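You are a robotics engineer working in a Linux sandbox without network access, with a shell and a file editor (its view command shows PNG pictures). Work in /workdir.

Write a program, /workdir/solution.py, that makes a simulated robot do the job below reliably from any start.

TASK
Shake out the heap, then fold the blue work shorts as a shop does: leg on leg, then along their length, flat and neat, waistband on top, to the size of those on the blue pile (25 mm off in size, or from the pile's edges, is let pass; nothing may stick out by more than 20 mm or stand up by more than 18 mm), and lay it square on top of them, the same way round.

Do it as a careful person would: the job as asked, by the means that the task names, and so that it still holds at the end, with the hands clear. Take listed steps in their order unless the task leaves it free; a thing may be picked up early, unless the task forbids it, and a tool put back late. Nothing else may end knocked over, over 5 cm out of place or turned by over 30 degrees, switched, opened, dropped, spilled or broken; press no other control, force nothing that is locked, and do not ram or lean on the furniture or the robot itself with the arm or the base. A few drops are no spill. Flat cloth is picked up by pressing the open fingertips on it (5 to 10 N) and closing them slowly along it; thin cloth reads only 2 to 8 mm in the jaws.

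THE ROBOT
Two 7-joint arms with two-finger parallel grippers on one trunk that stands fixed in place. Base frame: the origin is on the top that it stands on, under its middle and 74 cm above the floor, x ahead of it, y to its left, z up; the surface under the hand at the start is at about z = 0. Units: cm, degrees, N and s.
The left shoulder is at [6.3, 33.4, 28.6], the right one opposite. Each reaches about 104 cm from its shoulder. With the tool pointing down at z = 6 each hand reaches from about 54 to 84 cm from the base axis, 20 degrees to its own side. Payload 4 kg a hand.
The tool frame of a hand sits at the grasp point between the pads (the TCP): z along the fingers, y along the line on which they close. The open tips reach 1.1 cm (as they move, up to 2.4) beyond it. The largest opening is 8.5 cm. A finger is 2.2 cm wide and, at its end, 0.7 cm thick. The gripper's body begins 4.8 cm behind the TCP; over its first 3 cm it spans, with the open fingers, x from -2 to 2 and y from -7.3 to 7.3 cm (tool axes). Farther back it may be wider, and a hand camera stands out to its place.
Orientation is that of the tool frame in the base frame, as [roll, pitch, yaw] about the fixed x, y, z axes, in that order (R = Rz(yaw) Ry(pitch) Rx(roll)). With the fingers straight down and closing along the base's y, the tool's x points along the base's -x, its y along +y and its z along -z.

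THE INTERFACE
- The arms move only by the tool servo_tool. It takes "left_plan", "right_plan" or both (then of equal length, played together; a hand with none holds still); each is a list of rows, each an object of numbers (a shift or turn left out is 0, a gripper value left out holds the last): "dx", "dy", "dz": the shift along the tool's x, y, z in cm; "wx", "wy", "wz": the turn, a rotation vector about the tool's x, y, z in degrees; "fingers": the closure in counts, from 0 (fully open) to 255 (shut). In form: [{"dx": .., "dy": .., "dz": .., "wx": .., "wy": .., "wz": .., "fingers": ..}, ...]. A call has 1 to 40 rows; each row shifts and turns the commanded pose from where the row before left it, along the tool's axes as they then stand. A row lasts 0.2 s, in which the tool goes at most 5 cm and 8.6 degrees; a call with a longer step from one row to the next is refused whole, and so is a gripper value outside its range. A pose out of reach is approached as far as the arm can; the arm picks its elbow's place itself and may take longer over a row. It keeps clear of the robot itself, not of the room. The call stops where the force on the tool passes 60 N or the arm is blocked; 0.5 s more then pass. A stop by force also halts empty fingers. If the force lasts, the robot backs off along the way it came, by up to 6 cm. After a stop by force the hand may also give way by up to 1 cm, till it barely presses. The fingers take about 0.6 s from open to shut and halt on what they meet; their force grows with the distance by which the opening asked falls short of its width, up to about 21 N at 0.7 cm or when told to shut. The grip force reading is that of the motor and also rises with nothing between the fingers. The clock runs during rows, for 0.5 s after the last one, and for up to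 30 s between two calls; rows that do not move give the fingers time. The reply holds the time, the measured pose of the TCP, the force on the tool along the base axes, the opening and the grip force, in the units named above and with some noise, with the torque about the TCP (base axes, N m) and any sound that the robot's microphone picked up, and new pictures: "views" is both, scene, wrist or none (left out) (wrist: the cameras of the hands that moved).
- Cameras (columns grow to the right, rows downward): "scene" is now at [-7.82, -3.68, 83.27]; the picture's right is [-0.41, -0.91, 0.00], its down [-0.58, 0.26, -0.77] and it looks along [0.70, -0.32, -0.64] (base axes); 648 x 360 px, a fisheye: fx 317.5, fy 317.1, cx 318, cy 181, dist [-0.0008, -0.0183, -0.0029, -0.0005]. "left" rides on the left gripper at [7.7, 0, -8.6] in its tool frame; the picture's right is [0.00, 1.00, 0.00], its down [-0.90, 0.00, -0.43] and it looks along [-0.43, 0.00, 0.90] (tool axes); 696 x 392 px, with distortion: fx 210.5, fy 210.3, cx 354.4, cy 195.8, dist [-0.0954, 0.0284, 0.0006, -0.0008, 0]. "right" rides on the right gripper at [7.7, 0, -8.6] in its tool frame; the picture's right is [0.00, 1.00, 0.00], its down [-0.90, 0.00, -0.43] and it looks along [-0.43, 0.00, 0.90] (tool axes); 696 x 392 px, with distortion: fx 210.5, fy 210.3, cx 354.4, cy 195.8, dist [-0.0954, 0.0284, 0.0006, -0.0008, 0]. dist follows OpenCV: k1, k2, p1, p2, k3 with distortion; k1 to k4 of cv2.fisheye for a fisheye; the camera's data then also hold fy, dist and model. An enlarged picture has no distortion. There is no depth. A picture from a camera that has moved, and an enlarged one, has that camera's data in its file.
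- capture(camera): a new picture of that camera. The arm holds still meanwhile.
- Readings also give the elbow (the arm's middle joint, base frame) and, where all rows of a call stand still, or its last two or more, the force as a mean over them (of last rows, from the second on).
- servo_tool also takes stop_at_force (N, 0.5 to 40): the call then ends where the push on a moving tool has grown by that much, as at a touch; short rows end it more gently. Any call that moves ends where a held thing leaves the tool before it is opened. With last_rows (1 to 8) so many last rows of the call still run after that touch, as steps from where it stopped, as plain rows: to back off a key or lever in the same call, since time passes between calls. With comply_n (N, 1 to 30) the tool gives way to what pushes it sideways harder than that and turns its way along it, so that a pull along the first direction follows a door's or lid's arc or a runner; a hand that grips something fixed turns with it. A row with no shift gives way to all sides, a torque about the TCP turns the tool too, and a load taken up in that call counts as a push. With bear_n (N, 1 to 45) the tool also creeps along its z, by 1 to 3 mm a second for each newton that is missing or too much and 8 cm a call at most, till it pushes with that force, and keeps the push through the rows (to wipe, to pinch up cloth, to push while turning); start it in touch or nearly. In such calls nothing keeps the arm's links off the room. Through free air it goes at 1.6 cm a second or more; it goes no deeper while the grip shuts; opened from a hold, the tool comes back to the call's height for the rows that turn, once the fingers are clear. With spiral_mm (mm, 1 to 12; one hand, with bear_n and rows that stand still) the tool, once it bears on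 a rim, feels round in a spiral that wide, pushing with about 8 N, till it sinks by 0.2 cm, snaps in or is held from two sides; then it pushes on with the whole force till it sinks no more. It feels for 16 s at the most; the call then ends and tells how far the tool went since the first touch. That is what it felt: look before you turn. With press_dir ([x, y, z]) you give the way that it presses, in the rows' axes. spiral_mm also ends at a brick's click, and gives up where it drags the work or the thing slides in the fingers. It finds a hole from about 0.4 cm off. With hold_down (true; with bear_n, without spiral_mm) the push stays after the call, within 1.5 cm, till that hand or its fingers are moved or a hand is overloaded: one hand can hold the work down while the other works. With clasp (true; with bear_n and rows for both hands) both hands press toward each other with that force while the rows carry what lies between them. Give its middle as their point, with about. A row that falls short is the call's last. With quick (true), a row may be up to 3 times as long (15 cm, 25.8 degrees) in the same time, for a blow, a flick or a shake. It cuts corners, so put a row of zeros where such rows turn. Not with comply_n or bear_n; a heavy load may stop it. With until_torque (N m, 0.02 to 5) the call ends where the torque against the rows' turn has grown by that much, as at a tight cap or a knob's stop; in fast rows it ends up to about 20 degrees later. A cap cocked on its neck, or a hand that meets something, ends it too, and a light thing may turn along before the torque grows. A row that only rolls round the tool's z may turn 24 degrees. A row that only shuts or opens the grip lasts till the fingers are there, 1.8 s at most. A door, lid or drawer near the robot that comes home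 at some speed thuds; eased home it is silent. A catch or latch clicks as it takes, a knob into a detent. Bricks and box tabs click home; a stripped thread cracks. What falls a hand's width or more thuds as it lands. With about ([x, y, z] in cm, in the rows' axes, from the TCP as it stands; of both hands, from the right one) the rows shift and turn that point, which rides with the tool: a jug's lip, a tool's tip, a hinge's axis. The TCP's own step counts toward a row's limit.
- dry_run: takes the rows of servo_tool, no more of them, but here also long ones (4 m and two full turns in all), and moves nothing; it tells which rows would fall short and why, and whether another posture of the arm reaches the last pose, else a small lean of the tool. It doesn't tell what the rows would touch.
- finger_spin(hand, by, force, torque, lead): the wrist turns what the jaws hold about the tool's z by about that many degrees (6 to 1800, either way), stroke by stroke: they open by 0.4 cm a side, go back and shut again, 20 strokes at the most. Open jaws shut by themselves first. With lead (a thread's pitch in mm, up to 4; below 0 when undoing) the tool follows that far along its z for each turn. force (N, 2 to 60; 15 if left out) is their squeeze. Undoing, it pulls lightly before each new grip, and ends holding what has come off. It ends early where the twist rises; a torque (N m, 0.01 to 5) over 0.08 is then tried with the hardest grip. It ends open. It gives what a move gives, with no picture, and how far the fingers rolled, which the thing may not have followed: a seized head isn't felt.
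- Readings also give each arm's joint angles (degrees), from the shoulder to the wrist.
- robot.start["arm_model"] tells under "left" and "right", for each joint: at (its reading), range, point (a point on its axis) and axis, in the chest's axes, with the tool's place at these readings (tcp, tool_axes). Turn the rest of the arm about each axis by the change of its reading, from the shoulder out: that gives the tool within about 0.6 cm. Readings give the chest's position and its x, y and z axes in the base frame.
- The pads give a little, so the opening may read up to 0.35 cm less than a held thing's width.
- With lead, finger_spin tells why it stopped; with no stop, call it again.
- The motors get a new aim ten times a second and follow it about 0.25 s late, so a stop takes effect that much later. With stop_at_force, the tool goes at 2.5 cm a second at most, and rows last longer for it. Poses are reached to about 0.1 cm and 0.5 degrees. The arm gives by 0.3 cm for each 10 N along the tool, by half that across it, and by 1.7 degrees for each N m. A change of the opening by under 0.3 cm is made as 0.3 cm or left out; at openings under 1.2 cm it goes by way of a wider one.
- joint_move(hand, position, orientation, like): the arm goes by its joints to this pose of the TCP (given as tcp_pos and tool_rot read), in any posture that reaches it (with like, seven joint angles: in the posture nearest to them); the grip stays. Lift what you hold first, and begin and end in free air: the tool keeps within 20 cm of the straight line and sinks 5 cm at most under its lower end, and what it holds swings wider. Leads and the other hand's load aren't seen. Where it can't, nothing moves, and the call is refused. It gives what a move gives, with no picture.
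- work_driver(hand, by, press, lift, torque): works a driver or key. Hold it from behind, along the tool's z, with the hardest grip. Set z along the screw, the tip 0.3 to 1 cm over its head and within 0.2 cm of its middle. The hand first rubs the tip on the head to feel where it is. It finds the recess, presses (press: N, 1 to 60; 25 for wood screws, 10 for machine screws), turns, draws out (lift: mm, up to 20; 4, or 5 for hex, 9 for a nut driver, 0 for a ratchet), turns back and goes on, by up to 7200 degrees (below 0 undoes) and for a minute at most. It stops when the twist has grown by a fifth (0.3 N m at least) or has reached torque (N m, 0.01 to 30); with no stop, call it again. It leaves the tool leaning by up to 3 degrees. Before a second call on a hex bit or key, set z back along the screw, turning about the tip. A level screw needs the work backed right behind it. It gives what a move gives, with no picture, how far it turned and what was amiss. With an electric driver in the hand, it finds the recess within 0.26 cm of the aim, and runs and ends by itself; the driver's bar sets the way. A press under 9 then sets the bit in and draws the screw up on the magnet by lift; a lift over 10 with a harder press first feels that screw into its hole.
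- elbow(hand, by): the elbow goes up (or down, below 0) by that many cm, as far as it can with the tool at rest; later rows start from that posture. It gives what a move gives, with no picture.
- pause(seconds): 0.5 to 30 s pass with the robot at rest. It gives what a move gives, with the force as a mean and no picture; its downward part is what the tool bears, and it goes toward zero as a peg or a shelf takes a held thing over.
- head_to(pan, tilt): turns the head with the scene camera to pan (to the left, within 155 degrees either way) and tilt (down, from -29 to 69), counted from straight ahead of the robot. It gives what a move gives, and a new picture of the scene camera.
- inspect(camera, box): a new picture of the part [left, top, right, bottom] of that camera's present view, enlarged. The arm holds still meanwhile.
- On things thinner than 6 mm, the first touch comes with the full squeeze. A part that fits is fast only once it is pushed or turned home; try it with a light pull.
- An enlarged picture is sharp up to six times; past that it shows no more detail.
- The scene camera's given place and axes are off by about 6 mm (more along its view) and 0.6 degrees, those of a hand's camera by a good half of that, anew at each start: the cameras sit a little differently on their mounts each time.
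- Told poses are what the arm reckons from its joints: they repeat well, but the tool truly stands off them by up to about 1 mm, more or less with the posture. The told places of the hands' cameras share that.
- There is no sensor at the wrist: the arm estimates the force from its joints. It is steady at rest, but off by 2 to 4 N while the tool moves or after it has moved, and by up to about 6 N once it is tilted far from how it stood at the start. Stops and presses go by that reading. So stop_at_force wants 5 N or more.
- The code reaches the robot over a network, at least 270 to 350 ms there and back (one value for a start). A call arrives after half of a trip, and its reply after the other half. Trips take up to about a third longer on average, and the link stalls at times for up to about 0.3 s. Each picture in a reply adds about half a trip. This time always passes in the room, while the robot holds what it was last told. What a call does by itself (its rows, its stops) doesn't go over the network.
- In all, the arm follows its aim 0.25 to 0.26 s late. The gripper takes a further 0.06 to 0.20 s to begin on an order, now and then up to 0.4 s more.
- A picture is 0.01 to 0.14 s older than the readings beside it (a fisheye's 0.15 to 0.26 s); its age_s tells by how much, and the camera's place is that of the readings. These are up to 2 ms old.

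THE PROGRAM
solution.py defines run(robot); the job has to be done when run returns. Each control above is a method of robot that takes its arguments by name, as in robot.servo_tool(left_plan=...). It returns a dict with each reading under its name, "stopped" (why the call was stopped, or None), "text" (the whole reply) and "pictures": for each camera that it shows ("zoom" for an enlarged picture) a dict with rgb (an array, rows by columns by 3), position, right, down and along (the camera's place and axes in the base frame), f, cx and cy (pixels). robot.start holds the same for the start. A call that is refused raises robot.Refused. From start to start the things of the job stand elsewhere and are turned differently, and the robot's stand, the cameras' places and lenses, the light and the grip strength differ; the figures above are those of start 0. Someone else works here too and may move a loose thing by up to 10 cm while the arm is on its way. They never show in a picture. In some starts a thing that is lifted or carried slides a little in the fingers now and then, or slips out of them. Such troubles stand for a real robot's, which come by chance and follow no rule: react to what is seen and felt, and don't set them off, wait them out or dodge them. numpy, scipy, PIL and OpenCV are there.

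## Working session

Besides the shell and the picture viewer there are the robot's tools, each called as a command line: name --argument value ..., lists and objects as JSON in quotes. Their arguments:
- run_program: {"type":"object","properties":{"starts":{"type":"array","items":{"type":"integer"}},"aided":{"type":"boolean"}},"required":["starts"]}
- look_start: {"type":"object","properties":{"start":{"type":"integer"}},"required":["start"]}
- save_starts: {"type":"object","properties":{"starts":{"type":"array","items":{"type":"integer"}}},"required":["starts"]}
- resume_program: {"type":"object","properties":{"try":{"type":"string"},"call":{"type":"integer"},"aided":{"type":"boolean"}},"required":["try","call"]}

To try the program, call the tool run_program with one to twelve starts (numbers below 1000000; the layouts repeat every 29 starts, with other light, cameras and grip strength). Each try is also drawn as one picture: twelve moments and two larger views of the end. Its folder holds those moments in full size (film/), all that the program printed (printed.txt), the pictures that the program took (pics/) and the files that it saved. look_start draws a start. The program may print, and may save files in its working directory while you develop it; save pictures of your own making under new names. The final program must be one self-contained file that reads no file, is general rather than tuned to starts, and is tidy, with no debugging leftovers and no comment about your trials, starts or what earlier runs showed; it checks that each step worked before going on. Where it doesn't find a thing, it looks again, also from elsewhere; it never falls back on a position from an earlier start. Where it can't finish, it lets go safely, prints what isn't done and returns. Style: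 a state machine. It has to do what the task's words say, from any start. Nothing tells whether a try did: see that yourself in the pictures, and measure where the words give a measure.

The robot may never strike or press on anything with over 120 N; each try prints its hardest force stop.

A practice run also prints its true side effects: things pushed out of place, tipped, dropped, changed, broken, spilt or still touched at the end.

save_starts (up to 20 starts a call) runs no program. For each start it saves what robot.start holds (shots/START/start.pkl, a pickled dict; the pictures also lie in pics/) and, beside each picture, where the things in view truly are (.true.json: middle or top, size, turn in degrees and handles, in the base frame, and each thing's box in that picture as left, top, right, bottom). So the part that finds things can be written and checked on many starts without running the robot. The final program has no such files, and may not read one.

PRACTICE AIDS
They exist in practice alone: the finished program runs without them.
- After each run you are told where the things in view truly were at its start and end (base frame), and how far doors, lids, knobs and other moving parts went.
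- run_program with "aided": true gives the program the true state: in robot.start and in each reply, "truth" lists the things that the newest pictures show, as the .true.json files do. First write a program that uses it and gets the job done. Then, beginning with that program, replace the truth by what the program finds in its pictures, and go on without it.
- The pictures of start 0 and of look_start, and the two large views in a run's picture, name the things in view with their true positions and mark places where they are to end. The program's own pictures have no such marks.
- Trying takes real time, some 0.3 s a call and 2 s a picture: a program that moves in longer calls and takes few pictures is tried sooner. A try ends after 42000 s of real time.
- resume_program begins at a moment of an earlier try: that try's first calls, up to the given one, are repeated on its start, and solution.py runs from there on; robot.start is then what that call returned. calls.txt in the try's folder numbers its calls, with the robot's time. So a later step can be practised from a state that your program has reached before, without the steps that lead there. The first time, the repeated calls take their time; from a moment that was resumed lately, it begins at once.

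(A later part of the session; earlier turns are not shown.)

```bash
cd /workdir; cat src/a_geo.py src/b_arms.py
```

```text
"""Shake out a pair of shorts, fold them twice and lay them on the pile.

Units are cm and degrees, in the robot's base frame.
"""
import functools
import itertools

import cv2
import numpy as np
from scipy.ndimage import binary_fill_holes, map_coordinates
from scipy.optimize import least_squares
from scipy.spatial.transform import Rotation

HANDS = ("left", "right")
SIDE = {"left": 1, "right": -1}
OTHER = {"left": "right", "right": "left"}

# Outline of a folded pair: first axis from the middle fold to the side seam,
# second axis from the cross fold to the waistband.
FOLDED = np.array([(-15.5, -12.4), (11.2, -12.7), (13.4, 6.5), (5.7, 6.7),
                   (3.7, 9.7), (3.7, 13.8), (-15.1, 14.0)])
PILE_TOP = 3.2
WAIST, LENGTH = 37.4, 45.7          # of the shorts when they lie open
TIP = 2.4           # the shut fingertips reach this far beyond the tool point


# ---------------------------------------------------------------- geometry

def unit(v):
    v = np.asarray(v, float)
    return v / (np.linalg.norm(v) + 1e-12)


def dist(a, b):
    return np.linalg.norm(np.asarray(a, float) - b, axis=-1)


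def heading(angle):
    return np.array([np.cos(np.radians(angle)), np.sin(np.radians(angle))])


def bearing(v):
    return float(np.degrees(np.arctan2(v[1], v[0])))


def wrap(angle, period=360):
    return (angle + period / 2) % period - period / 2


def short_of(value, least):
    return np.maximum(least - value, 0)


def placed(shape, origin, angle):
    """Points of a shape whose first axis is laid along the given angle."""
    shape = np.asarray(shape, float)
    return (np.asarray(origin) + shape[..., :1] * heading(angle)
            + shape[..., 1:] * heading(angle + 90))


def local(points, origin, angle):
    """The inverse of placed()."""
    d = np.asarray(points, float) - origin
    return np.stack([d @ heading(angle), d @ heading(angle + 90)], -1)


def lifted(points, z):
    points = np.asarray(points, float)
    return np.concatenate([points, np.full(points.shape[:-1] + (1,), float(z))], -1)


def outline(polygon, spacing=0.5):
    """Evenly spaced points round a polygon."""
    ends = zip(polygon, np.roll(polygon, -1, 0))
    return np.vstack([np.linspace(a, b, max(1, int(dist(a, b) / spacing)), endpoint=False)
                      for a, b in ends])


# ---------------------------------------------------------------- plan grid

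RES = 0.25
CORNER = np.array([105.0, 95.0])
GRID = np.stack(np.meshgrid(CORNER[0] - RES * np.arange(440),
                            CORNER[1] - RES * np.arange(760), indexing="ij"), -1)


def cell(points):
    """Column and row of points in the plan grid."""
    return ((CORNER - np.asarray(points, float)) / RES)[..., ::-1]


def value_at(field, points):
    c = cell(points).reshape(-1, 2)
    values = map_coordinates(field, [c[:, 1], c[:, 0]], order=1, mode="nearest")
    return values.reshape(np.shape(points)[:-1])


def disc(radius):
    size = 2 * int(round(radius / RES)) + 1
    return cv2.getStructuringElement(cv2.MORPH_ELLIPSE, (size, size))


def depth(mask):
    """Signed distance to a mask's border, positive inside."""
    inside = cv2.distanceTransform(mask.astype("u1"), cv2.DIST_L2, 5)
    outside = cv2.distanceTransform((~mask).astype("u1"), cv2.DIST_L2, 5)
    return RES * np.clip(np.where(mask, inside - 0.5, 0.5 - outside), -999, 999)


def grown(mask, by):
    return depth(mask) > -by


def opened(mask, radius):
    return cv2.morphologyEx(mask.astype("u1"), cv2.MORPH_OPEN, disc(radius)) > 0


def filled(polygon):
    mask = np.zeros(GRID.shape[:2], "u1")
    cv2.fillPoly(mask, [np.round(cell(polygon) * 8).astype("i4")], 1, shift=3)
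    return mask > 0


def area(mask):
    return mask.sum() * RES ** 2


def blobs(mask, least):
    """The connected parts of a mask with at least that area, largest first."""
    _, labels, stats, _ = cv2.connectedComponentsWithStats(mask.astype("u1"))
    order = 1 + np.argsort(-stats[1:, 4])
    return [labels == i for i in order if stats[i, 4] * RES ** 2 >= least]


# ---------------------------------------------------------------- pictures

def project(picture, points):
    """Pixels of points in a picture, and which of them lie inside it."""
    d = np.asarray(points, float) - picture["position"]
    x, y, z = (d @ np.asarray(picture[axis]) for axis in ("right", "down", "along"))
    k = picture.get("dist")
    if k is not None and picture.get("model") == "fisheye":
        r = np.hypot(x, y) + 1e-9
        t = np.arctan2(r, z)
        gain = t * np.polyval([k[3], k[2], k[1], k[0], 1], t * t) / r
        u, v, seen = x * gain, y * gain, t < 1.1
    else:
        seen = z > 0.5
        u, v = x / np.maximum(z, 0.5), y / np.maximum(z, 0.5)
        if k is not None:
            r2 = u * u + v * v
            seen = seen & (r2 < 5)
            gain = np.polyval([k[4], k[1], k[0], 1], r2)
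            u, v = (u * gain + 2 * k[2] * u * v + k[3] * (r2 + 2 * u * u),
                    v * gain + 2 * k[3] * u * v + k[2] * (r2 + 2 * v * v))
    u = u * picture["f"] + picture["cx"]
    v = v * picture.get("fy", picture["f"]) + picture["cy"]
    rows, columns = picture["rgb"].shape[:2]
    seen = seen & (u >= 0) & (u <= columns - 1) & (v >= 0) & (v <= rows - 1)
    return np.stack([u, v], -1), seen


def sample(picture, image, points):
    """An image's values where its picture shows a 2-d array of points."""
    pixels, seen = project(picture, points)
    pixels = np.where(seen[..., None], pixels, -9).astype("f4")
    return cv2.remap(image, pixels[..., 0], pixels[..., 1], cv2.INTER_LINEAR), seen


def blueness(picture, blur=1.0):
    rgb = cv2.GaussianBlur(picture["rgb"].astype("f4"), (0, 0), blur)
    return (rgb[..., 2] - rgb[..., 0]) / (rgb.sum(-1) + 15)


def plan_blueness(picture, z):
    return sample(picture, blueness(picture), lifted(GRID, z))


def cast(picture, points, z):
    """Where the camera's rays through points meet the level z."""
    eye = np.asarray(picture["position"], float)
    d = np.asarray(points, float) - eye
    return eye[:2] + d[..., :2] * ((z - eye[2]) / np.minimum(d[..., 2:], -1.0))


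def corrected(picture, error):
    """A picture with its camera moved by a shift and a turn in its own axes."""
    axes = np.array([picture[axis] for axis in ("right", "down", "along")], float).T
    right, down, along = (axes @ Rotation.from_rotvec(error[3:], degrees=True).as_matrix()).T
    return dict(picture, position=picture["position"] + axes @ error[:3],
                right=right, down=down, along=along)


def find_pads(picture, tcp, axes):
    """A point on the shut jaws and the point where the picture seems to show it.

    The mark is the pair of light pads between the dark fingers.
    """
    step = 0.05
    face = np.sign(axes[:, 0] @ (picture["position"] - tcp))
    origin = tcp + TIP * axes[:, 2] + 1.1 * face * axes[:, 0]
    z, y = np.meshgrid(np.arange(-4.2, -0.9, step), np.arange(-1.15, 1.16, step), indexing="ij")
    mark = ((z > -3.6) & (abs(y) > 0.07) & (abs(y) < 0.58)).astype("f4")
    z, y = np.meshgrid(np.arange(-7.2, 2.1, step), np.arange(-4.15, 4.16, step), indexing="ij")
    points = origin + z[..., None] * axes[:, 2] + y[..., None] * axes[:, 1]
    grey, _ = sample(picture, picture["rgb"].astype("f4").mean(-1), points)
    match = cv2.matchTemplate(grey, cv2.GaussianBlur(mark, (0, 0), 1.2), cv2.TM_CCOEFF_NORMED)
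    _, best, _, (column, row) = cv2.minMaxLoc(match)
    if best < 0.8:
        return None
    return origin, origin + (row * step - 3) * axes[:, 2] + (column * step - 3) * axes[:, 1]


def camera_error(view, sightings):
    """The mounting error that explains where the pads were seen."""
    def misfit(error):
        moved = corrected(view, error)
        off = [project(moved, true)[0] - project(view, seen)[0] for true, seen in sightings]
        return np.r_[np.ravel(off) / 0.3, error / [0.6, 0.6, 1.2, 0.6, 0.6, 0.6]]
    return least_squares(misfit, np.zeros(6), loss="soft_l1", f_scale=3, diff_step=None).x


def tones(picture):
    """The blueness of the table's wood and of the cloth."""
    blue, seen = plan_blueness(picture, 0)
    wood = float(np.percentile(blue[seen & (dist(GRID, (26, 0)) < 12)], 40))
    near = seen & (GRID[..., 0] > 18) & (dist(GRID, (0, 0)) < 90)
    cloth = opened(near & (blue > wood + 0.17) & (blue < wood + 0.33), 5)
    return wood, float(np.percentile(blue[cloth], 60)) if cloth.any() else wood + 0.23


def find_table(picture, wood, hidden):
    """The corners of the table top: the rectangle best lined by steps from wood to dark."""
    blue, seen = plan_blueness(picture, 0)
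    red = cv2.GaussianBlur(picture["rgb"][..., 0].astype("f4"), (0, 0), 0.7)
    light = sample(picture, np.log(red + 10), lifted(GRID, 0))[0]
    layers = np.dstack([light, blue, seen & ~hidden]).astype("f4")
    along, across = np.arange(-20, 115.0), np.arange(-95, 96.0)
    lattice = np.stack(np.meshgrid(along, across, indexing="ij"), -1)
    fits = []
    for angle in np.arange(-70, 70.1, 1):
        where = cell(placed(lattice, (0, 0), angle)).astype("f4")
        turned = cv2.remap(layers, where, None, cv2.INTER_LINEAR)

        def edge(way, axis):
            inner, outer = np.roll(turned, way, axis), np.roll(turned, -way, axis)
            step = np.clip((inner[..., 0] - outer[..., 0]) / 0.25, 0, 1)
            counts = (inner[..., 1] < wood + 0.06) & (np.roll(outer, -way, axis)[..., 1] < wood + 0.17)
            return (step * counts - 0.2) * inner[..., 2] * outer[..., 2]

        lefts = np.where(across > 10, edge(1, 1).cumsum(0), -99)
        rights = np.where(across < -10, edge(-1, 1).cumsum(0), -99)
        fronts = edge(1, 0).cumsum(1)
        rows, left, right = np.arange(len(along)), lefts.argmax(1), rights.argmax(1)
        score = lefts[rows, left] + rights[rows, right] + fronts[rows, left] - fronts[rows, right]
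        far = np.where(along > 45, score, -99).argmax()
        fits.append((score[far], angle, along[far], across[left[far]], across[right[far]]))
    _, angle, far, left, right = max(fits)
    return placed([(-20, right), (far, right), (far, left), (-20, left)], (0, 0), angle)


def fit_outline(shape, mask, hidden, guesses, foot=None):
    """The (misfit, origin, angle) of a shape whose border best follows a mask's.

    The misfit is the share of the area in which the two differ. For a thick
    thing, foot tells where the picture shows the lower end of its sides.
    """
    field, blind = depth(mask), depth(hidden)
    rim = outline(shape)

    def offsets(x):
        points = placed(rim, x[:2], x[2])
        off = value_at(field, points)
        if foot is not None:
            off = np.minimum(off, value_at(field, foot(points)))
        return np.where(value_at(blind, points) > -1, 0.3, off)

    def misfit(x):
        return area((filled(placed(shape, x[:2], x[2])) ^ mask) & ~hidden) / max(area(mask), 1)

    fits = [least_squares(offsets, guess, loss="cauchy", f_scale=0.5, max_nfev=25).x
            for guess in sorted(guesses, key=misfit)[:5]]
    best = min(fits, key=misfit)
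    return misfit(best), best[:2], wrap(best[2])


def find_pile(picture, parts, hidden):
    """The (misfit, centre, angle) of the pile, from the pieces of cloth seen at its top's level."""
    def foot(points):
        return cast(picture, lifted(points, PILE_TOP / 2), PILE_TOP)

    fits = [(1.0, np.zeros(2), 0.0)]
    for part in parts:
        part = binary_fill_holes(part)
        middle = GRID[part].mean(0)
        guesses = [np.r_[middle - placed((-2.5, -1), (0, 0), a), a] for a in range(0, 360, 10)]
        fits.append(fit_outline(FOLDED, part, hidden, guesses, foot))
    return min(fits, key=lambda fit: fit[0])


def shadow(picture, limbs, z):
    """What limbs (end, end, radius) hide of the level z in a picture."""
    eye = np.asarray(picture["position"], float)
    rays = lifted(GRID[::2, ::2], z) - eye
    rays /= np.linalg.norm(rays, axis=-1, keepdims=True)
    hidden = np.zeros(rays.shape[:2], bool)
    for a, b, radius in limbs:
        for point in np.linspace(a, b, 2 + int(dist(a, b) / 4)) - eye:
            hidden |= rays @ point > np.sqrt(max(point @ point - radius ** 2, 0))
    return hidden.repeat(2, 0).repeat(2, 1)


# ---------------------------------------------------------------- arms
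#
# A pose is [x, y, z, yaw, lean_x, lean_y]: the place of the shut fingertips, the
# side on which the hand's camera stands, and where the fingers point off the plumb.

UPPER_ARM, FOREARM, HAND = 42.1, 31.4, 33.4
DOWN = np.diag([1.0, -1.0, -1.0])


def shoulder(hand):
    return np.array([6.0, 33.0 * SIDE[hand], 28.6])


def tool_axes(pose):
    lean = Rotation.from_rotvec([pose[5], -pose[4], 0], degrees=True)
    return (lean * Rotation.from_euler("z", pose[3], degrees=True)).as_matrix() @ DOWN


def strain(hand, tip, leans):
    """How far the arm is from being at ease with its tips there, for each lean."""
    size = np.linalg.norm(leans, axis=-1, keepdims=True) + 1e-9
    axis = np.concatenate([np.sin(np.radians(size)) * leans / size, -np.cos(np.radians(size))], -1)
    wrist = tip - HAND * axis - shoulder(hand)
    span, out = np.linalg.norm(wrist, axis=-1), np.linalg.norm(wrist[..., :2], axis=-1)
    cosine = (FOREARM ** 2 + span ** 2 - UPPER_ARM ** 2) / (2 * FOREARM * span)
    slope = np.arctan2(wrist[..., 2], out) - np.arccos(np.clip(cosine, -1, 1))
    along = (np.cos(slope) * (wrist[..., :2] * axis[..., :2]).sum(-1) / out
             + np.sin(slope) * axis[..., 2])
    bend = np.degrees(np.arccos(np.clip(along, -1, 1)))
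    return np.maximum.reduce([0 * span, span - 70.5, 32 - span, 15 - out, (bend - 106) / 2])


def eased(hand, pose, way=None):
    """The pose with the least added lean, along a given way or else the arm's, that is at ease."""
    pose = np.array(pose, float)
    if way is None:
        way = unit(pose[:2] - shoulder(hand)[:2])
    amounts = np.arange(-60, 101.0)
    leans = pose[4:] + amounts[:, None] * way
    pose[4:] = leans[np.argmin(100 * strain(hand, pose[:3], leans) + abs(amounts))]
    return pose


def aloft(hand, xy, z, yaw):
    return eased(hand, np.r_[xy, z, yaw, 0, 0])


def level(hand, xy, z, yaw):
    """A pose with both fingertips at the height z, leaning no more than the reach needs."""
    pose = eased(hand, np.r_[xy, z, yaw, 0, 0], heading(yaw))
    if np.hypot(*pose[4:]) > 50:
        pose = aloft(hand, xy, z, yaw)
    pose[2] += 1.1 * np.sin(np.radians(np.hypot(*pose[4:])))
    return pose


def raised(pose, by):
    return pose + [0, 0, by, 0, 0, 0]


def shifted(pose, by):
    return pose + np.r_[by, 0, 0, 0, 0]


def closure(opening):
    return int(round(255 * (1 - opening / 8.5)))


class Setback(Exception):
    """A step didn't work; the cloth has to be taken up afresh."""


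class Arms:
    """The two arms, moved along poses."""

    def __init__(self, robot):
        self.robot = robot
        self.poses = {}
        self.read(robot.start)

    def read(self, reply):
        self.reply = reply
        for hand in HANDS:
            axes = self.axes(hand)
            tip = self.tcp(hand) + TIP * axes[:, 2]
            lean = np.degrees(np.arccos(np.clip(-axes[2, 2], -1, 1))) * unit(axes[:2, 2])
            yaw = bearing((tool_axes([0, 0, 0, 0, *lean]) @ DOWN).T @ axes[:, 0])
            out = bearing(tip - shoulder(hand))
            self.poses[hand] = np.r_[tip, out + wrap(yaw - out), lean]
        return reply

    def tcp(self, hand):
        return np.array(self.reply[hand + "_tcp_pos"], float)

    def axes(self, hand):
        return Rotation.from_euler("xyz", self.reply[hand + "_tool_rot"], degrees=True).as_matrix()

    def xy(self, hand):
        return self.poses[hand][:2]

    def yaw(self, hand):
        return self.poses[hand][3]

    def width(self, hand):
        return self.reply[hand + "_width"]

    def holds(self, hand):
        return 0.12 < self.width(hand) < 3.2

    def span(self):
        return float(dist(self.poses["left"][:3], self.poses["right"][:3]))

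    def limbs(self, hands=HANDS):
        """The arms as rods (end, end, radius)."""
        rods = []
        for hand in hands:
            top, elbow = shoulder(hand), np.array(self.reply[hand + "_elbow"], float)
            tcp, axes = self.tcp(hand), self.axes(hand)
            wrist, palm = tcp - 31 * axes[:, 2], tcp - 9 * axes[:, 2]
            rods += [(top * [1, 1, 0], top, 6), (top, elbow, 7), (elbow, wrist, 6),
                     (wrist, palm, 5.5), (palm, palm + 7 * axes[:, 0], 4), (palm, tcp, 3)]
        return rods

    def fingers(self, hand):
        """The open fingers as rods."""
        tcp, (_, across, along) = self.tcp(hand), self.axes(hand).T
        return [(tcp + side * 5 * across + 1.5 * along, tcp + side * 6 * across - 6 * along, 2)
                for side in (1, -1)] + [(tcp - 6 * along - 5 * across, tcp - 6 * along + 5 * across, 2.5)]

    def rows(self, hand, poses, fingers):
        place, axes, rows = self.tcp(hand), self.axes(hand), []
        for i, pose in enumerate(poses):
            to_axes = tool_axes(pose)
            to_place = pose[:3] - TIP * to_axes[:, 2]
            turn = Rotation.from_matrix(axes.T @ to_axes).as_rotvec(degrees=True)
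            row = dict(zip(("dx", "dy", "dz", "wx", "wy", "wz"),
                           map(float, np.r_[axes.T @ (to_place - place), turn])))
            if fingers is not None:
                counts = np.atleast_1d(fingers)
                row["fingers"] = int(counts[min(i, len(counts) - 1)])
            rows.append(row)
            place, axes = to_place, to_axes
        return rows

    def play(self, paths, fingers=None, **options):
        """Runs one row for each pose. Fingers: counts for all hands, or by hand."""
        counts = fingers if isinstance(fingers, dict) else dict.fromkeys(paths, fingers)
        plans = {hand + "_plan": self.rows(hand, poses, counts.get(hand))
                 for hand, poses in paths.items()}
        return self.read(self.robot.servo_tool(**plans, **options))

    def route(self, stations, step):
        """Poses, one for each row, that lead the hands together through the stations."""
        turn = 7.5 if step < 5 else min(2.2 * step, 22)
        here = {hand: self.poses[hand] for station in stations for hand in station}
        paths = {hand: [] for hand in here}
        for station in stations:
            goal = {hand: np.asarray(station.get(hand, here[hand]), float) for hand in here}
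            ts = np.linspace(0, 1, 41)
            fine = {hand: np.array([here[hand] + t * (goal[hand] - here[hand]) for t in ts])
                    for hand in here}
            for hand in here:
                fine[hand][1:] = [eased(hand, pose) if pose[2] > 7 else pose for pose in fine[hand][1:]]
                goal[hand] = fine[hand][-1]
            moves = np.array([np.diff(poses, axis=0) for poses in fine.values()])
            turns = np.linalg.norm(moves[..., 3:], axis=-1)
            shifts = np.linalg.norm(moves[..., :3], axis=-1) + TIP * np.radians(turns)
            clock = np.r_[0, np.cumsum(np.maximum(shifts / step, turns / turn).max(0) + 1e-6)]
            ticks = np.linspace(0, clock[-1], int(np.ceil(clock[-1])) + 1)[1:]
            for hand in here:
                paths[hand] += list(np.stack([np.interp(ticks, clock, c) for c in fine[hand].T], -1))
            here = goal
        return paths

    def move(self, *stations, step=9.0, fingers=None):
        """Moves through stations, each a pose by hand, at step cm a row."""
        paths = self.route(stations, step)
        for _ in range(4):
            for first in range(0, len(next(iter(paths.values()))), 40):
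                part = {hand: poses[first:first + 40] for hand, poses in paths.items()}
                reply = self.play(part, fingers, quick=step > 5 or first > 0)
                if reply["stopped"]:
                    raise Setback("a move was stopped: " + str(reply["stopped"]))
                gaps = np.max([dist(np.array(poses)[:, :3], self.poses[hand][:3])
                               for hand, poses in part.items()], axis=0)
                if gaps[-1] > 1.2:
                    break
            else:
                return
            log('SHORT', gaps[-1].round(1), reply['text'].replace('\n', ' | '))  #DEV
            rest = range(first + min(gaps.argmin() + 1, len(gaps) - 1), len(next(iter(paths.values()))))
            paths = self.route([{hand: poses[i] for hand, poses in paths.items()} for i in rest], step)
        if gaps[-1] > 4:
            raise Setback("an arm can't get where it should")

    def swing(self, start, goal):
        """Stations that lead free hands round their shoulders rather than close past them."""
        stations = [{} for _ in range(4)]
        for hand in goal:
            centre = shoulder(hand)[:2]
            a, b = start[hand][:2] - centre, goal[hand][:2] - centre
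            for station, t in zip(stations, (0.25, 0.5, 0.75, 1)):
                pose = (1 - t) * start[hand] + t * goal[hand]
                pose[:2] = centre + (((1 - t) * np.hypot(*a) + t * np.hypot(*b))
                                     * heading((1 - t) * bearing(a) + t * bearing(b)))
                station[hand] = eased(hand, pose) if t < 1 else pose
        return stations

    def rest_pose(self, hand):
        return np.array([40.0, 56.0 * SIDE[hand], 26, 0, 0, 0])

    def home(self, hands=HANDS):
        """The arms to their rest, elbows up and wrists unwound."""
        for hand in hands:
            pose = self.rest_pose(hand)
            axes, out = tool_axes(pose), bearing(pose[:3] - shoulder(hand))
            self.read(self.robot.joint_move(
                hand=hand, position=(pose[:3] - TIP * axes[:, 2]).tolist(),
                orientation=Rotation.from_matrix(axes).as_euler("xyz", degrees=True).tolist(),
                like=[-SIDE[hand] * out, 18, 0, 90, 0, 72, SIDE[hand] * out]))

    def twisted(self, hand):
        """Whether the arm has wound itself far from its usual posture."""
        joints = self.reply[hand + "_joint angles"]
        out = bearing(self.poses[hand][:3] - shoulder(hand))
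        return abs(joints[0] + SIDE[hand] * out) > 70 or abs(joints[4]) > 80

    def lift(self, z, hands=HANDS):
        """A station straight above the hands, at z or higher."""
        return {hand: raised(self.poses[hand], max(0, z - self.poses[hand][2])) for hand in hands}

    def withdraw(self, hands=HANDS, fingers=None):
        """Straight up from the cloth, and out of the head camera's way."""
        up = self.lift(14, hands)
        self.move({hand: raised(self.poses[hand], 2) for hand in hands}, up,
                  *self.swing(up, {hand: self.rest_pose(hand) for hand in hands}), step=12, fingers=fingers)
        self.home([hand for hand in hands if self.twisted(hand)])

    def let_go(self, hands=HANDS, opening=5.0):
        self.play({hand: [self.poses[hand]] * 2 for hand in hands}, closure(opening))

    def reach(self, low, openings):
        """Brings free hands down on poses by hand, from above."""
        start = self.lift(12, low)
        self.move(start, *self.swing(start, {hand: raised(pose, 11) for hand, pose in low.items()}),
                  {hand: raised(pose, 2.5) for hand, pose in low.items()}, low, low,
                  fingers={hand: closure(openings[hand]) for hand in low})

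    def pinch(self, grips, over=0.0, force=7):
        """Presses the open tips on the cloth and closes them slowly along it."""
        self.reach({hand: level(hand, grip.place, over + 0.5, grip.yaw) for hand, grip in grips.items()},
                   {hand: grip.opening for hand, grip in grips.items()})
        shares = np.r_[0, 0, 0, np.linspace(0, 1, 7)]
        self.play({hand: [shifted(self.poses[hand], share * grip.slide) for share in shares]
                   for hand, grip in grips.items()},
                  {hand: [closure(grip.opening + share * (grip.rest - grip.opening)) for share in shares]
                   for hand, grip in grips.items()}, bear_n=force)
        note('pinch')  #DEV

    def shake(self, hands=HANDS, stroke=8):
        reply = self.play({hand: [raised(self.poses[hand], -stroke), self.poses[hand]] * 2
                           + [self.poses[hand]] * 2 for hand in hands}, quick=True)
        if reply["stopped"]:
            raise Setback("the shaking was stopped: " + str(reply["stopped"]))

    def check_hold(self, hands=HANDS):
        for hand in hands:
            if not self.holds(hand):
                raise Setback("the %s hand doesn't hold the cloth" % hand)


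class Grip:
    """A pinch: its place and yaw, the openings before and after, and how the hand slides meanwhile."""

    def __init__(self, place, yaw, opening, slide=(0, 0), rest=0.0):
        self.place, self.yaw, self.opening = np.asarray(place, float), yaw, opening
        self.slide, self.rest = np.asarray(slide, float), rest


def roll(hand, place, yaw):
    """How far a wrist is rolled from its middle."""
    return abs(yaw - bearing(place - shoulder(hand)[:2]))


def choose_yaws(grips, later=None):
    """Turns each grip by half a turn or not, to leave the wrists the most room.

    Later holds the places by hand to which the cloth is then carried.
    """
    hands = list(grips)
    axis = bearing(grips["left"].place - grips["right"].place) if later else 0
    turn = wrap(bearing(later["left"] - later["right"]) - axis) if later else 0

    def cost(yaws):
        rolls = [roll(hand, grips[hand].place, yaw) for hand, yaw in zip(hands, yaws)]
        if later is None:
            return max(rolls)
        rolls += [roll(hand, later[hand], yaw + turn) for hand, yaw in zip(hands, yaws)]
        cameras = [grips[hand].place + 11 * heading(yaw) for hand, yaw in zip(hands, yaws)]
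        return max(rolls) + 0.1 * sum(rolls) + 20 * max(0, 14 - dist(*cameras))

    options = [wrap(grips[hand].yaw, 180) + np.array([-180, 0, 180]) for hand in hands]
    for hand, yaw in zip(hands, min(itertools.product(*options), key=cost)):
        grips[hand].yaw = float(yaw)
    return grips


class Hold:
    """Cloth that hangs between the two hands, which keep their distance and their yaws to it."""

    def __init__(self, arms, span, yaw=None):
        self.arms, self.span = arms, span
        self.middle = (arms.xy("left") + arms.xy("right")) / 2
        self.axis = bearing(arms.xy("left") - arms.xy("right"))
        self.yaws = {hand: arms.yaw(hand) - self.axis if yaw is None else yaw for hand in HANDS}

    def station(self, middle, z, make=aloft):
        return {hand: make(hand, middle + SIDE[hand] * self.span / 2 * heading(self.axis), z,
                           self.axis + self.yaws[hand]) for hand in HANDS}

    def carry(self, places, z):
        """Lifts the cloth, and brings the hands over places by hand."""
        start, axis, goal = self.middle, self.axis, (places["left"] + places["right"]) / 2
        turn = wrap(bearing(places["left"] - places["right"]) - axis)
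        stations = [self.arms.lift(6), self.station(start, 0.55 * z)]
        for share in np.linspace(0, 1, 3 + int(abs(turn) / 20))[1:]:
            self.axis = axis + share * turn
            stations.append(self.station(start + share * (goal - start), z * min(1, 0.55 + share)))
        self.middle = goal
        self.arms.move(*stations, step=8)
        self.arms.check_hold()

    def lay(self, end, way, path, over=0.0):
        """Draws the cloth out along a way, by a path of (distance before the end, height)."""
        self.middle = end
        self.arms.move(*[self.station(end - back * way, over + z, aloft if z > 4 else level)
                         for back, z in path], step=7)
        self.arms.check_hold()

    def release(self, sweeps, opening):
        """Opens the hands and sweeps each a little way, so that the pinched pleat falls over."""
        shares = (0, 0.2, 0.6, 1, 1)
        self.arms.play({hand: [shifted(self.arms.poses[hand], share * sweeps[hand]) for share in shares]
                        for hand in HANDS}, closure(opening))
```

```bash
cd /workdir; cat src/c_eye.py src/d_plan.py
```

```text
# ---------------------------------------------------------------- seeing

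class View:
    """One picture seen from above: where it shows cloth, and what it can't show."""

    def __init__(self, picture, tone, limbs, z):
        self.picture = picture
        blue, seen = plan_blueness(picture, z)
        post = (GRID[..., 0] < 12) & (abs(GRID[..., 1]) < 40)
        self.hidden = ~seen | post | shadow(picture, limbs, z)
        self.blue = opened((blue > tone - 0.075) & (blue < tone + 0.1) & ~self.hidden, 0.5)
        self.cloth = grown(opened(self.blue & (blue > tone - 0.04), 0.5), 1.0) & self.blue


class Eye:
    """The head camera, and what it has found of the table and the pile."""

    def __init__(self, robot, arms):
        self.robot, self.arms = robot, arms
        self.error = np.zeros(6)
        self.pile = None

    def aim(self, pan, tilt):
        self.wide = self.arms.read(self.robot.head_to(pan=pan, tilt=tilt))["pictures"]["scene"]

    def enlarged(self, points):
        pixels, _ = project(self.wide, np.asarray(points, float))
        size = self.wide["rgb"].shape[1::-1]
        box = np.r_[np.clip(pixels.min(0), 0, np.subtract(size, 20)), np.clip(pixels.max(0), 20, size)]
        reply = self.robot.inspect(camera="scene", box=[int(edge) for edge in box])
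        seen_truth(reply)  #DEV
        return reply["pictures"]["zoom"]

    def calibrate(self):
        """Finds how the head camera sits, by looking at the shut jaws in known places."""
        sightings = []
        for x, y, z in ((34, 15, 12), (54, 24, 16)):
            poses = {}
            for hand in HANDS:
                tip = np.array([x, y * SIDE[hand], z], float)
                away = unit((tip - self.wide["position"])[:2])
                poses[hand] = np.r_[tip, bearing(away), -25 * away]
            self.arms.move(poses, poses, poses, fingers=255)
            for hand in HANDS:
                close = self.enlarged(poses[hand][:3] + 7 * np.r_[np.eye(3), -np.eye(3)])
                sightings.append(find_pads(close, self.arms.tcp(hand), self.arms.axes(hand)))
        sightings = [pair for pair in sightings if pair is not None]
        if sightings:
            self.error = camera_error(self.wide, sightings)
        log('calib', len(sightings), self.error.round(2))  #DEV

    def survey(self):
        """Finds the table and the colour of the cloth."""
        self.backdrop = corrected(self.wide, self.error)
        wood, self.tone = tones(self.backdrop)
        hidden = View(self.backdrop, self.tone, self.arms.limbs(), 0).hidden
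        self.table = filled(find_table(self.backdrop, wood, hidden))
        self.on_wood = depth(self.table)
        self.in_sight = depth(self.table & ~hidden)

    def picture(self):
        reply = self.robot.capture(camera="scene")
        seen_truth(reply)  #DEV
        return corrected(reply["pictures"]["scene"], self.error)

    def view(self, z=0.5):
        """A new view of the whole table."""
        return View(self.picture(), self.tone, self.arms.limbs(), z)

    def around(self, points, margin, z=0.5):
        """A new, enlarged view of some places."""
        points = np.reshape(points, (-1, 1, 2)) + margin * np.r_[np.eye(2), -np.eye(2)]
        picture = self.enlarged(lifted(points.reshape(-1, 2), 0))
        return View(corrected(picture, self.error), self.tone, self.arms.limbs(), z)

    def from_hand(self, point, z):
        """A view of some cloth from above, by the camera of the nearer hand."""
        arms = self.arms
        hand = min(HANDS, key=lambda hand: dist(point, shoulder(hand)[:2]))
        out = bearing(point - shoulder(hand)[:2])
        pose = aloft(hand, point - 4 * heading(out), 27, out)
        arms.move(*arms.swing(arms.lift(20, [hand]), {hand: pose}), {hand: pose}, fingers=0)
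        picture = self.robot.capture(camera=hand)["pictures"][hand]
        tone = float(np.median(plan_blueness(picture, z)[0][dist(GRID, point) < 5]))
        view = View(picture, tone, arms.fingers(hand), z)
        arms.withdraw([hand])
        return view

    def on_table(self, mask, least):
        return [part for part in blobs(mask, least) if area(part & self.table) > 0.3 * area(part)]

    def fit_pile(self, view, near=None):
        """Takes the pile's place from a view, if some piece of cloth there has its outline."""
        parts = self.on_table(view.cloth, 250)
        if near is not None:
            parts = [part for part in parts if dist(GRID[part].mean(0), near) < 16]
        misfit, centre, angle = find_pile(view.picture, parts, view.hidden)
        log('pile', round(misfit, 3), np.round(centre, 1), round(angle, 1))  #DEV
        if misfit > 0.16:
            return False
        shape = placed(FOLDED, centre, angle)
        self.pile = centre, angle
        self.pile_hidden = area(filled(shape) & view.hidden) / area(filled(shape))
        self.pile_mask = grown(filled(shape) | filled(cast(self.wide, lifted(shape, PILE_TOP), 0)), 1.5)
        self.off_pile = -depth(self.pile_mask)
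        self.room = np.minimum(self.in_sight, self.off_pile)
        return True

    def look_at_pile(self):
        """Looks closely where the pile now is; the hands must be free."""
        centre = self.pile[0]
        if not self.fit_pile(self.around([centre], 30, PILE_TOP), centre) or self.pile_hidden > 0.08:
            view = self.from_hand(self.pile[0], PILE_TOP)
            self.fit_pile(view, centre)
            show('pile', view, None, poly=placed(FOLDED, *self.pile), z=PILE_TOP)  #DEV

    def shorts(self, view):
        """The shorts in a view: the largest piece of cloth beside the pile."""
        parts = self.on_table(opened(view.cloth & ~self.pile_mask, 0.75), 25)
        if not parts:
            raise Setback("the shorts aren't in sight")
        return binary_fill_holes(grown(parts[0], 1.0) & view.cloth & ~self.pile_mask)

    def hanging_length(self, hand):
        """How far the cloth hangs down from a hand, seen on an upright plane through it."""
        picture, (x, y, top) = self.picture(), self.arms.poses[hand][:3]
        across = heading(bearing((x, y) - picture["position"][:2]) + 90)
        heights, offsets = np.arange(8, top - 22, 0.5), np.arange(-12, 12.1, 0.5)
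        plane = np.array([lifted((x, y) + offsets[:, None] * across, z) for z in heights])
        now, before = (sample(p, blueness(p), plane)[0] for p in (picture, self.backdrop))
        behind = cast(picture, plane, 0)
        wood = (value_at(self.on_wood, behind) > 1) & (behind[..., 0] < CORNER[0])
        cloth = ((abs(now - self.tone) < 0.06) & (wood | (before < now - 0.05))
                 & (value_at(self.off_pile, behind) > 0))
        rows = np.flatnonzero(cv2.erode(cloth.astype("u1"), np.ones((3, 3))).any(1))
        return float(top - heights[rows[0]]) if len(rows) else 28.0


# ---------------------------------------------------------------- reading outlines

def profile(points, along):
    """For each step along the second axis, the least first coordinate of the points there."""
    steps = np.round((points[:, 1] - along[0]) / (along[1] - along[0])).astype(int)
    inside = (steps >= 0) & (steps < len(along))
    least = np.full(len(along), np.inf)
    np.minimum.at(least, steps[inside], points[inside, 0])
    return least


def farthest(mask, way, near=None, within=4):
    """The point of a mask that lies farthest in a direction."""
    points = GRID[mask]
    if near is not None:
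        points = points[dist(points, near) < within]
    reach = points @ unit(way)
    return points[reach > reach.max() - 0.3].mean(0)


def tail_grip(mask, way):
    """A small pinch at the corner of the cloth that points a given way."""
    apex = farthest(mask, way)
    for _ in range(2):
        inward = unit(GRID[mask & (dist(GRID, apex) < 6)].mean(0) - apex)
        apex = farthest(mask, -inward, apex)
    return Grip(apex + 2.4 * inward, bearing(inward), 6.0)


def waist_corners(mask, angle):
    """The corners by hand of a waistband from which the cloth runs on along an angle, or None."""
    for _ in range(2):
        points = local(GRID[mask], (0, 0), angle)
        rim = points[points[:, 0] < points[:, 0].min() + 9]
        ends = {hand: placed(rim[(SIDE[hand] * rim[:, 1] - rim[:, 0]).argmax()], (0, 0), angle)
                for hand in HANDS}
        angle = bearing(ends["left"] - ends["right"]) - 90
    width = dist(ends["left"], ends["right"])
    log('waist width %.1f angle %.0f' % (width, angle))  #DEV
    if not WAIST - 7 < width < WAIST + 2.5:
        return None
    edge = profile(local(GRID[mask], ends["right"], angle), np.arange(1, width - 1, 0.5))
    log('  edge', np.percentile(edge, [0, 10, 50, 90, 100]).round(1))  #DEV
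    return ends if np.percentile(abs(edge), 90) < 3.2 else None


def leg_gap(mask, view, origin, angle):
    """Rows (distance from the waist, right edge, left edge) of the gap between the legs."""
    us, vs = np.arange(20, 52, RES), np.arange(-16, 16.1, RES)
    lattice = placed(np.stack(np.meshgrid(us, vs, indexing="ij"), -1), origin, angle)
    bare = value_at((~view.cloth).astype("f4"), lattice) > 0.5
    rows, middle = [], None
    for u, line in zip(us, bare):
        free = vs[line & (abs(vs - (middle or 0)) < (5 if middle is None else 1.5))]
        if len(free) < 2:
            rows, middle = [], None
            continue
        middle = np.median(free)
        right, left = vs[~line & (vs < middle)].max(initial=-16), vs[~line & (vs > middle)].min(initial=16)
        if len(rows) > 40 and max(rows[-3][1] - right, left - rows[-3][2]) > 1.5:
            break
        rows.append((u, right, left))
        middle = (right + left) / 2
    return np.reshape(rows, (-1, 3))


# ---------------------------------------------------------------- where to work

SPOTS = np.stack(np.meshgrid(np.arange(14, 86.0, 1.5), np.arange(-63, 66.0, 1.5)), -1).reshape(-1, 2)


@functools.lru_cache(maxsize=None)
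def lean_table(z):
    """The lean that the tips need at a height, by distance from the shoulder and way of leaning."""
    amounts = np.arange(-60, 81.0, 4)
    tips = shoulder("left") * [1, 1, 0] + lifted(np.arange(0.5, 130)[:, None] * [1, 0], z)
    leans = heading(np.arange(0, 91, 5)).T[:, None] * amounts[:, None]
    return np.minimum((30 * strain("left", tips[:, None, None], leans) + abs(amounts)).min(-1), 150)


def effort(hand, points, z=1, yaw=None):
    """The cost of having a hand at points; given a yaw, it may lean only along that."""
    d = points - shoulder(hand)[:2]
    off = 0 if yaw is None else abs(wrap(yaw - np.degrees(np.arctan2(d[:, 1], d[:, 0])), 180))
    span = np.hypot(*d.T)
    lean = lean_table(z)[np.minimum(span, 129).astype(int), np.round(off / 5).astype(int)]
    ease = (lean / 16) ** 2 if yaw is not None else (lean / (26 + 0.4 * z)) ** 4
    return ease + 0.5 * short_of(span, 27) + 0.2 * short_of(points[:, 0], 22) + 2 * short_of(points[:, 0], 17) + short_of(64, abs(points[:, 1]))


def efforts(places, z=1, yaw=None):
    """The cost of having both hands at places by hand, with the arms clear of each other."""
    clear = []
    for hand in HANDS:
        root = shoulder(OTHER[hand])[:2]
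        arm, tip = places[OTHER[hand]] - root, places[hand] - root
        clear.append(SIDE[hand] * (arm[:, 0] * tip[:, 1] - arm[:, 1] * tip[:, 0]) / (np.hypot(*arm.T) + 1e-9))
    return sum(effort(hand, places[hand], z, yaw) for hand in HANDS) + 1.5 * short_of(np.maximum(*clear), 18)


def abreast(at, u, span):
    return {hand: at(u, SIDE[hand] * span / 2) for hand in HANDS}


def endwise(at, v, waist_hand):
    """The hands' places on the shorts' middle line, one at the waist and one at the hems."""
    return {waist_hand: at(2.2, v), OTHER[waist_hand]: at(LENGTH - 3.2, v)}


class Spot:
    """A frame on the table in which the shorts are to lie."""

    def __init__(self, origin, angle, cost=0.0):
        self.origin, self.angle, self.cost = origin, float(angle), cost
        self.way = heading(angle)

    def at(self, u, v):
        return placed((u, v), self.origin, self.angle)


def best_spots(cost, angles):
    """For each angle the spot with the least cost(at, angle); at(u, v) is that point of each choice."""
    spots = []
    for angle in angles:
        costs = cost(lambda u, v: SPOTS + placed((u, v), (0, 0), angle), angle)
        spots.append(Spot(SPOTS[costs.argmin()], angle, costs.min()))
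    return spots


def turning(a, b):
    turn = abs(wrap(a - b))
    return 0.01 * turn + 0.05 * short_of(60, turn) + 0.5 * short_of(110, turn)


class Plan:
    """Where each step is done: on bare wood, in sight and in easy reach."""

    def __init__(self, eye):
        self.eye = eye
        self.tail = {hand: min(best_spots(functools.partial(self.tail_cost, hand),
                                          SIDE[hand] * np.arange(0, 131, 10)), key=lambda spot: spot.cost)
                     for hand in HANDS}
        angles = np.arange(-110, 111, 5)
        pairs = best_spots(self.pair_cost, angles)
        choices = []
        for hand in HANDS:
            halves = best_spots(functools.partial(self.halved_cost, hand), angles)
            for wide in best_spots(functools.partial(self.open_cost, hand), angles):
                def total(spot):
                    return spot.cost + turning(spot.angle, wide.angle)
                pair, halved = min(pairs, key=total), min(halves, key=total)
                choices.append((wide.cost + total(pair) + total(halved), hand, pair, wide, halved))
        _, self.waist_hand, self.pair, self.open, self.halved = min(choices, key=lambda choice: choice[0])
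        log('plan', self.waist_hand, *[(s.origin.round().tolist(), s.angle, round(float(s.cost), 1)) for s in (*self.tail.values(), self.pair, self.open, self.halved)])  #DEV

    def tight(self, points, margin):
        return short_of(value_at(self.eye.room, points), margin)

    def overhang(self, points, margin):
        return short_of(value_at(self.eye.on_wood, points), margin)

    def near_pile(self, points, margin):
        return short_of(value_at(self.eye.off_pile, points), margin)

    def tail_cost(self, holder, at, angle):
        """The shorts hang over the origin and are trailed along the first axis."""
        eye = np.asarray(self.eye.wide["position"])[:2]
        start, tail, end = at(0, 0), at(3, 0), at(50, 0)
        behind = sum(self.near_pile(eye + k * (start - eye), 5) for k in (1.2, 1.4, 1.6))
        return (3 * self.tight(tail, 9) + self.tight(tail, 12) + self.tight(at(14, 0), 7) + 0.3 * behind
                + self.overhang(at(30, 0), 10) + 0.5 * self.overhang(end, 0) + 0.2 * self.near_pile(at(32, 0), 6)
                + effort(holder, start, 79) + efforts({holder: end, OTHER[holder]: tail}, 13)
                + effort(OTHER[holder], tail, 1, angle) + 2 * short_of(tail[:, 0], 30) + short_of(start[:, 0], 30)
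                + 0.02 * abs(angle - 70 * SIDE[holder]))

    def pair_cost(self, at, angle):
        """The hands end abreast of the origin; what hangs from them lands behind it."""
        lands = (sum(2 * self.tight(at(-23, v), 4) + 0.5 * self.tight(at(-17, 1.1 * v), 1) for v in (-19, 19))
                 + sum(self.tight(at(-22, v), 3) + self.tight(at(-28, v), 5) for v in (-13, 0, 13))
                 + sum(0.3 * self.overhang(at(0, v), -4) for v in (-26, 26)) + self.overhang(at(0, 0), 5))
        return (lands + efforts(abreast(at, 0, 52), 13) + efforts(abreast(at, -PAIR_PATH[0][0], 52), 47)
                + efforts(abreast(at, -22, 33), 1, angle))

    def open_cost(self, waist_hand, at, angle):
        """The origin is the middle of the waistband; the legs lie along the first axis."""
        lands = (sum(self.tight(at(1, v), 3) for v in (-19, -10, 0, 10, 19))
                 + sum(2 * self.tight(at(LENGTH - 1, v), 3) + self.tight(at(28, v / 2), 4) for v in (-7, 7))
                 + sum(0.3 * self.overhang(at(u, v), -3) + 0.15 * self.near_pile(at(u, v), -2)
                       for u in (25, 43) for v in (-27, -16, 16, 27)))
        return (lands + 0.5 * efforts(abreast(at, 2, 31), 1, angle) + efforts(abreast(at, 48, 31), 46)
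                + efforts(endwise(at, 0, waist_hand), 1, angle))

    def halved_cost(self, waist_hand, at, angle):
        """The origin is the waist end of the middle fold; the side seams lie to the left."""
        lands = (sum(2 * self.tight(at(u, v), 2.5) for u, v in ((0, 0), (0, 19), (13, 0), (13, 22), (26, 0), (26, 26)))
                 + sum(0.3 * self.tight(at(u, v), 1.5) + self.tight(at(u, v), -5)
                       for u in (36, LENGTH) for v in (2, 15, 28))
                 + 0.2 * self.near_pile(at(38, 34), 0))
        return (lands + 0.7 * efforts(endwise(at, 0, waist_hand), 1, angle)
                + efforts(endwise(at, 32, waist_hand), 30)
                + efforts({"left": at(26.5, 24), "right": at(26.5, 1)}, 1, angle + 90)
                + turning(angle, self.eye.pile[1] - 90))
```

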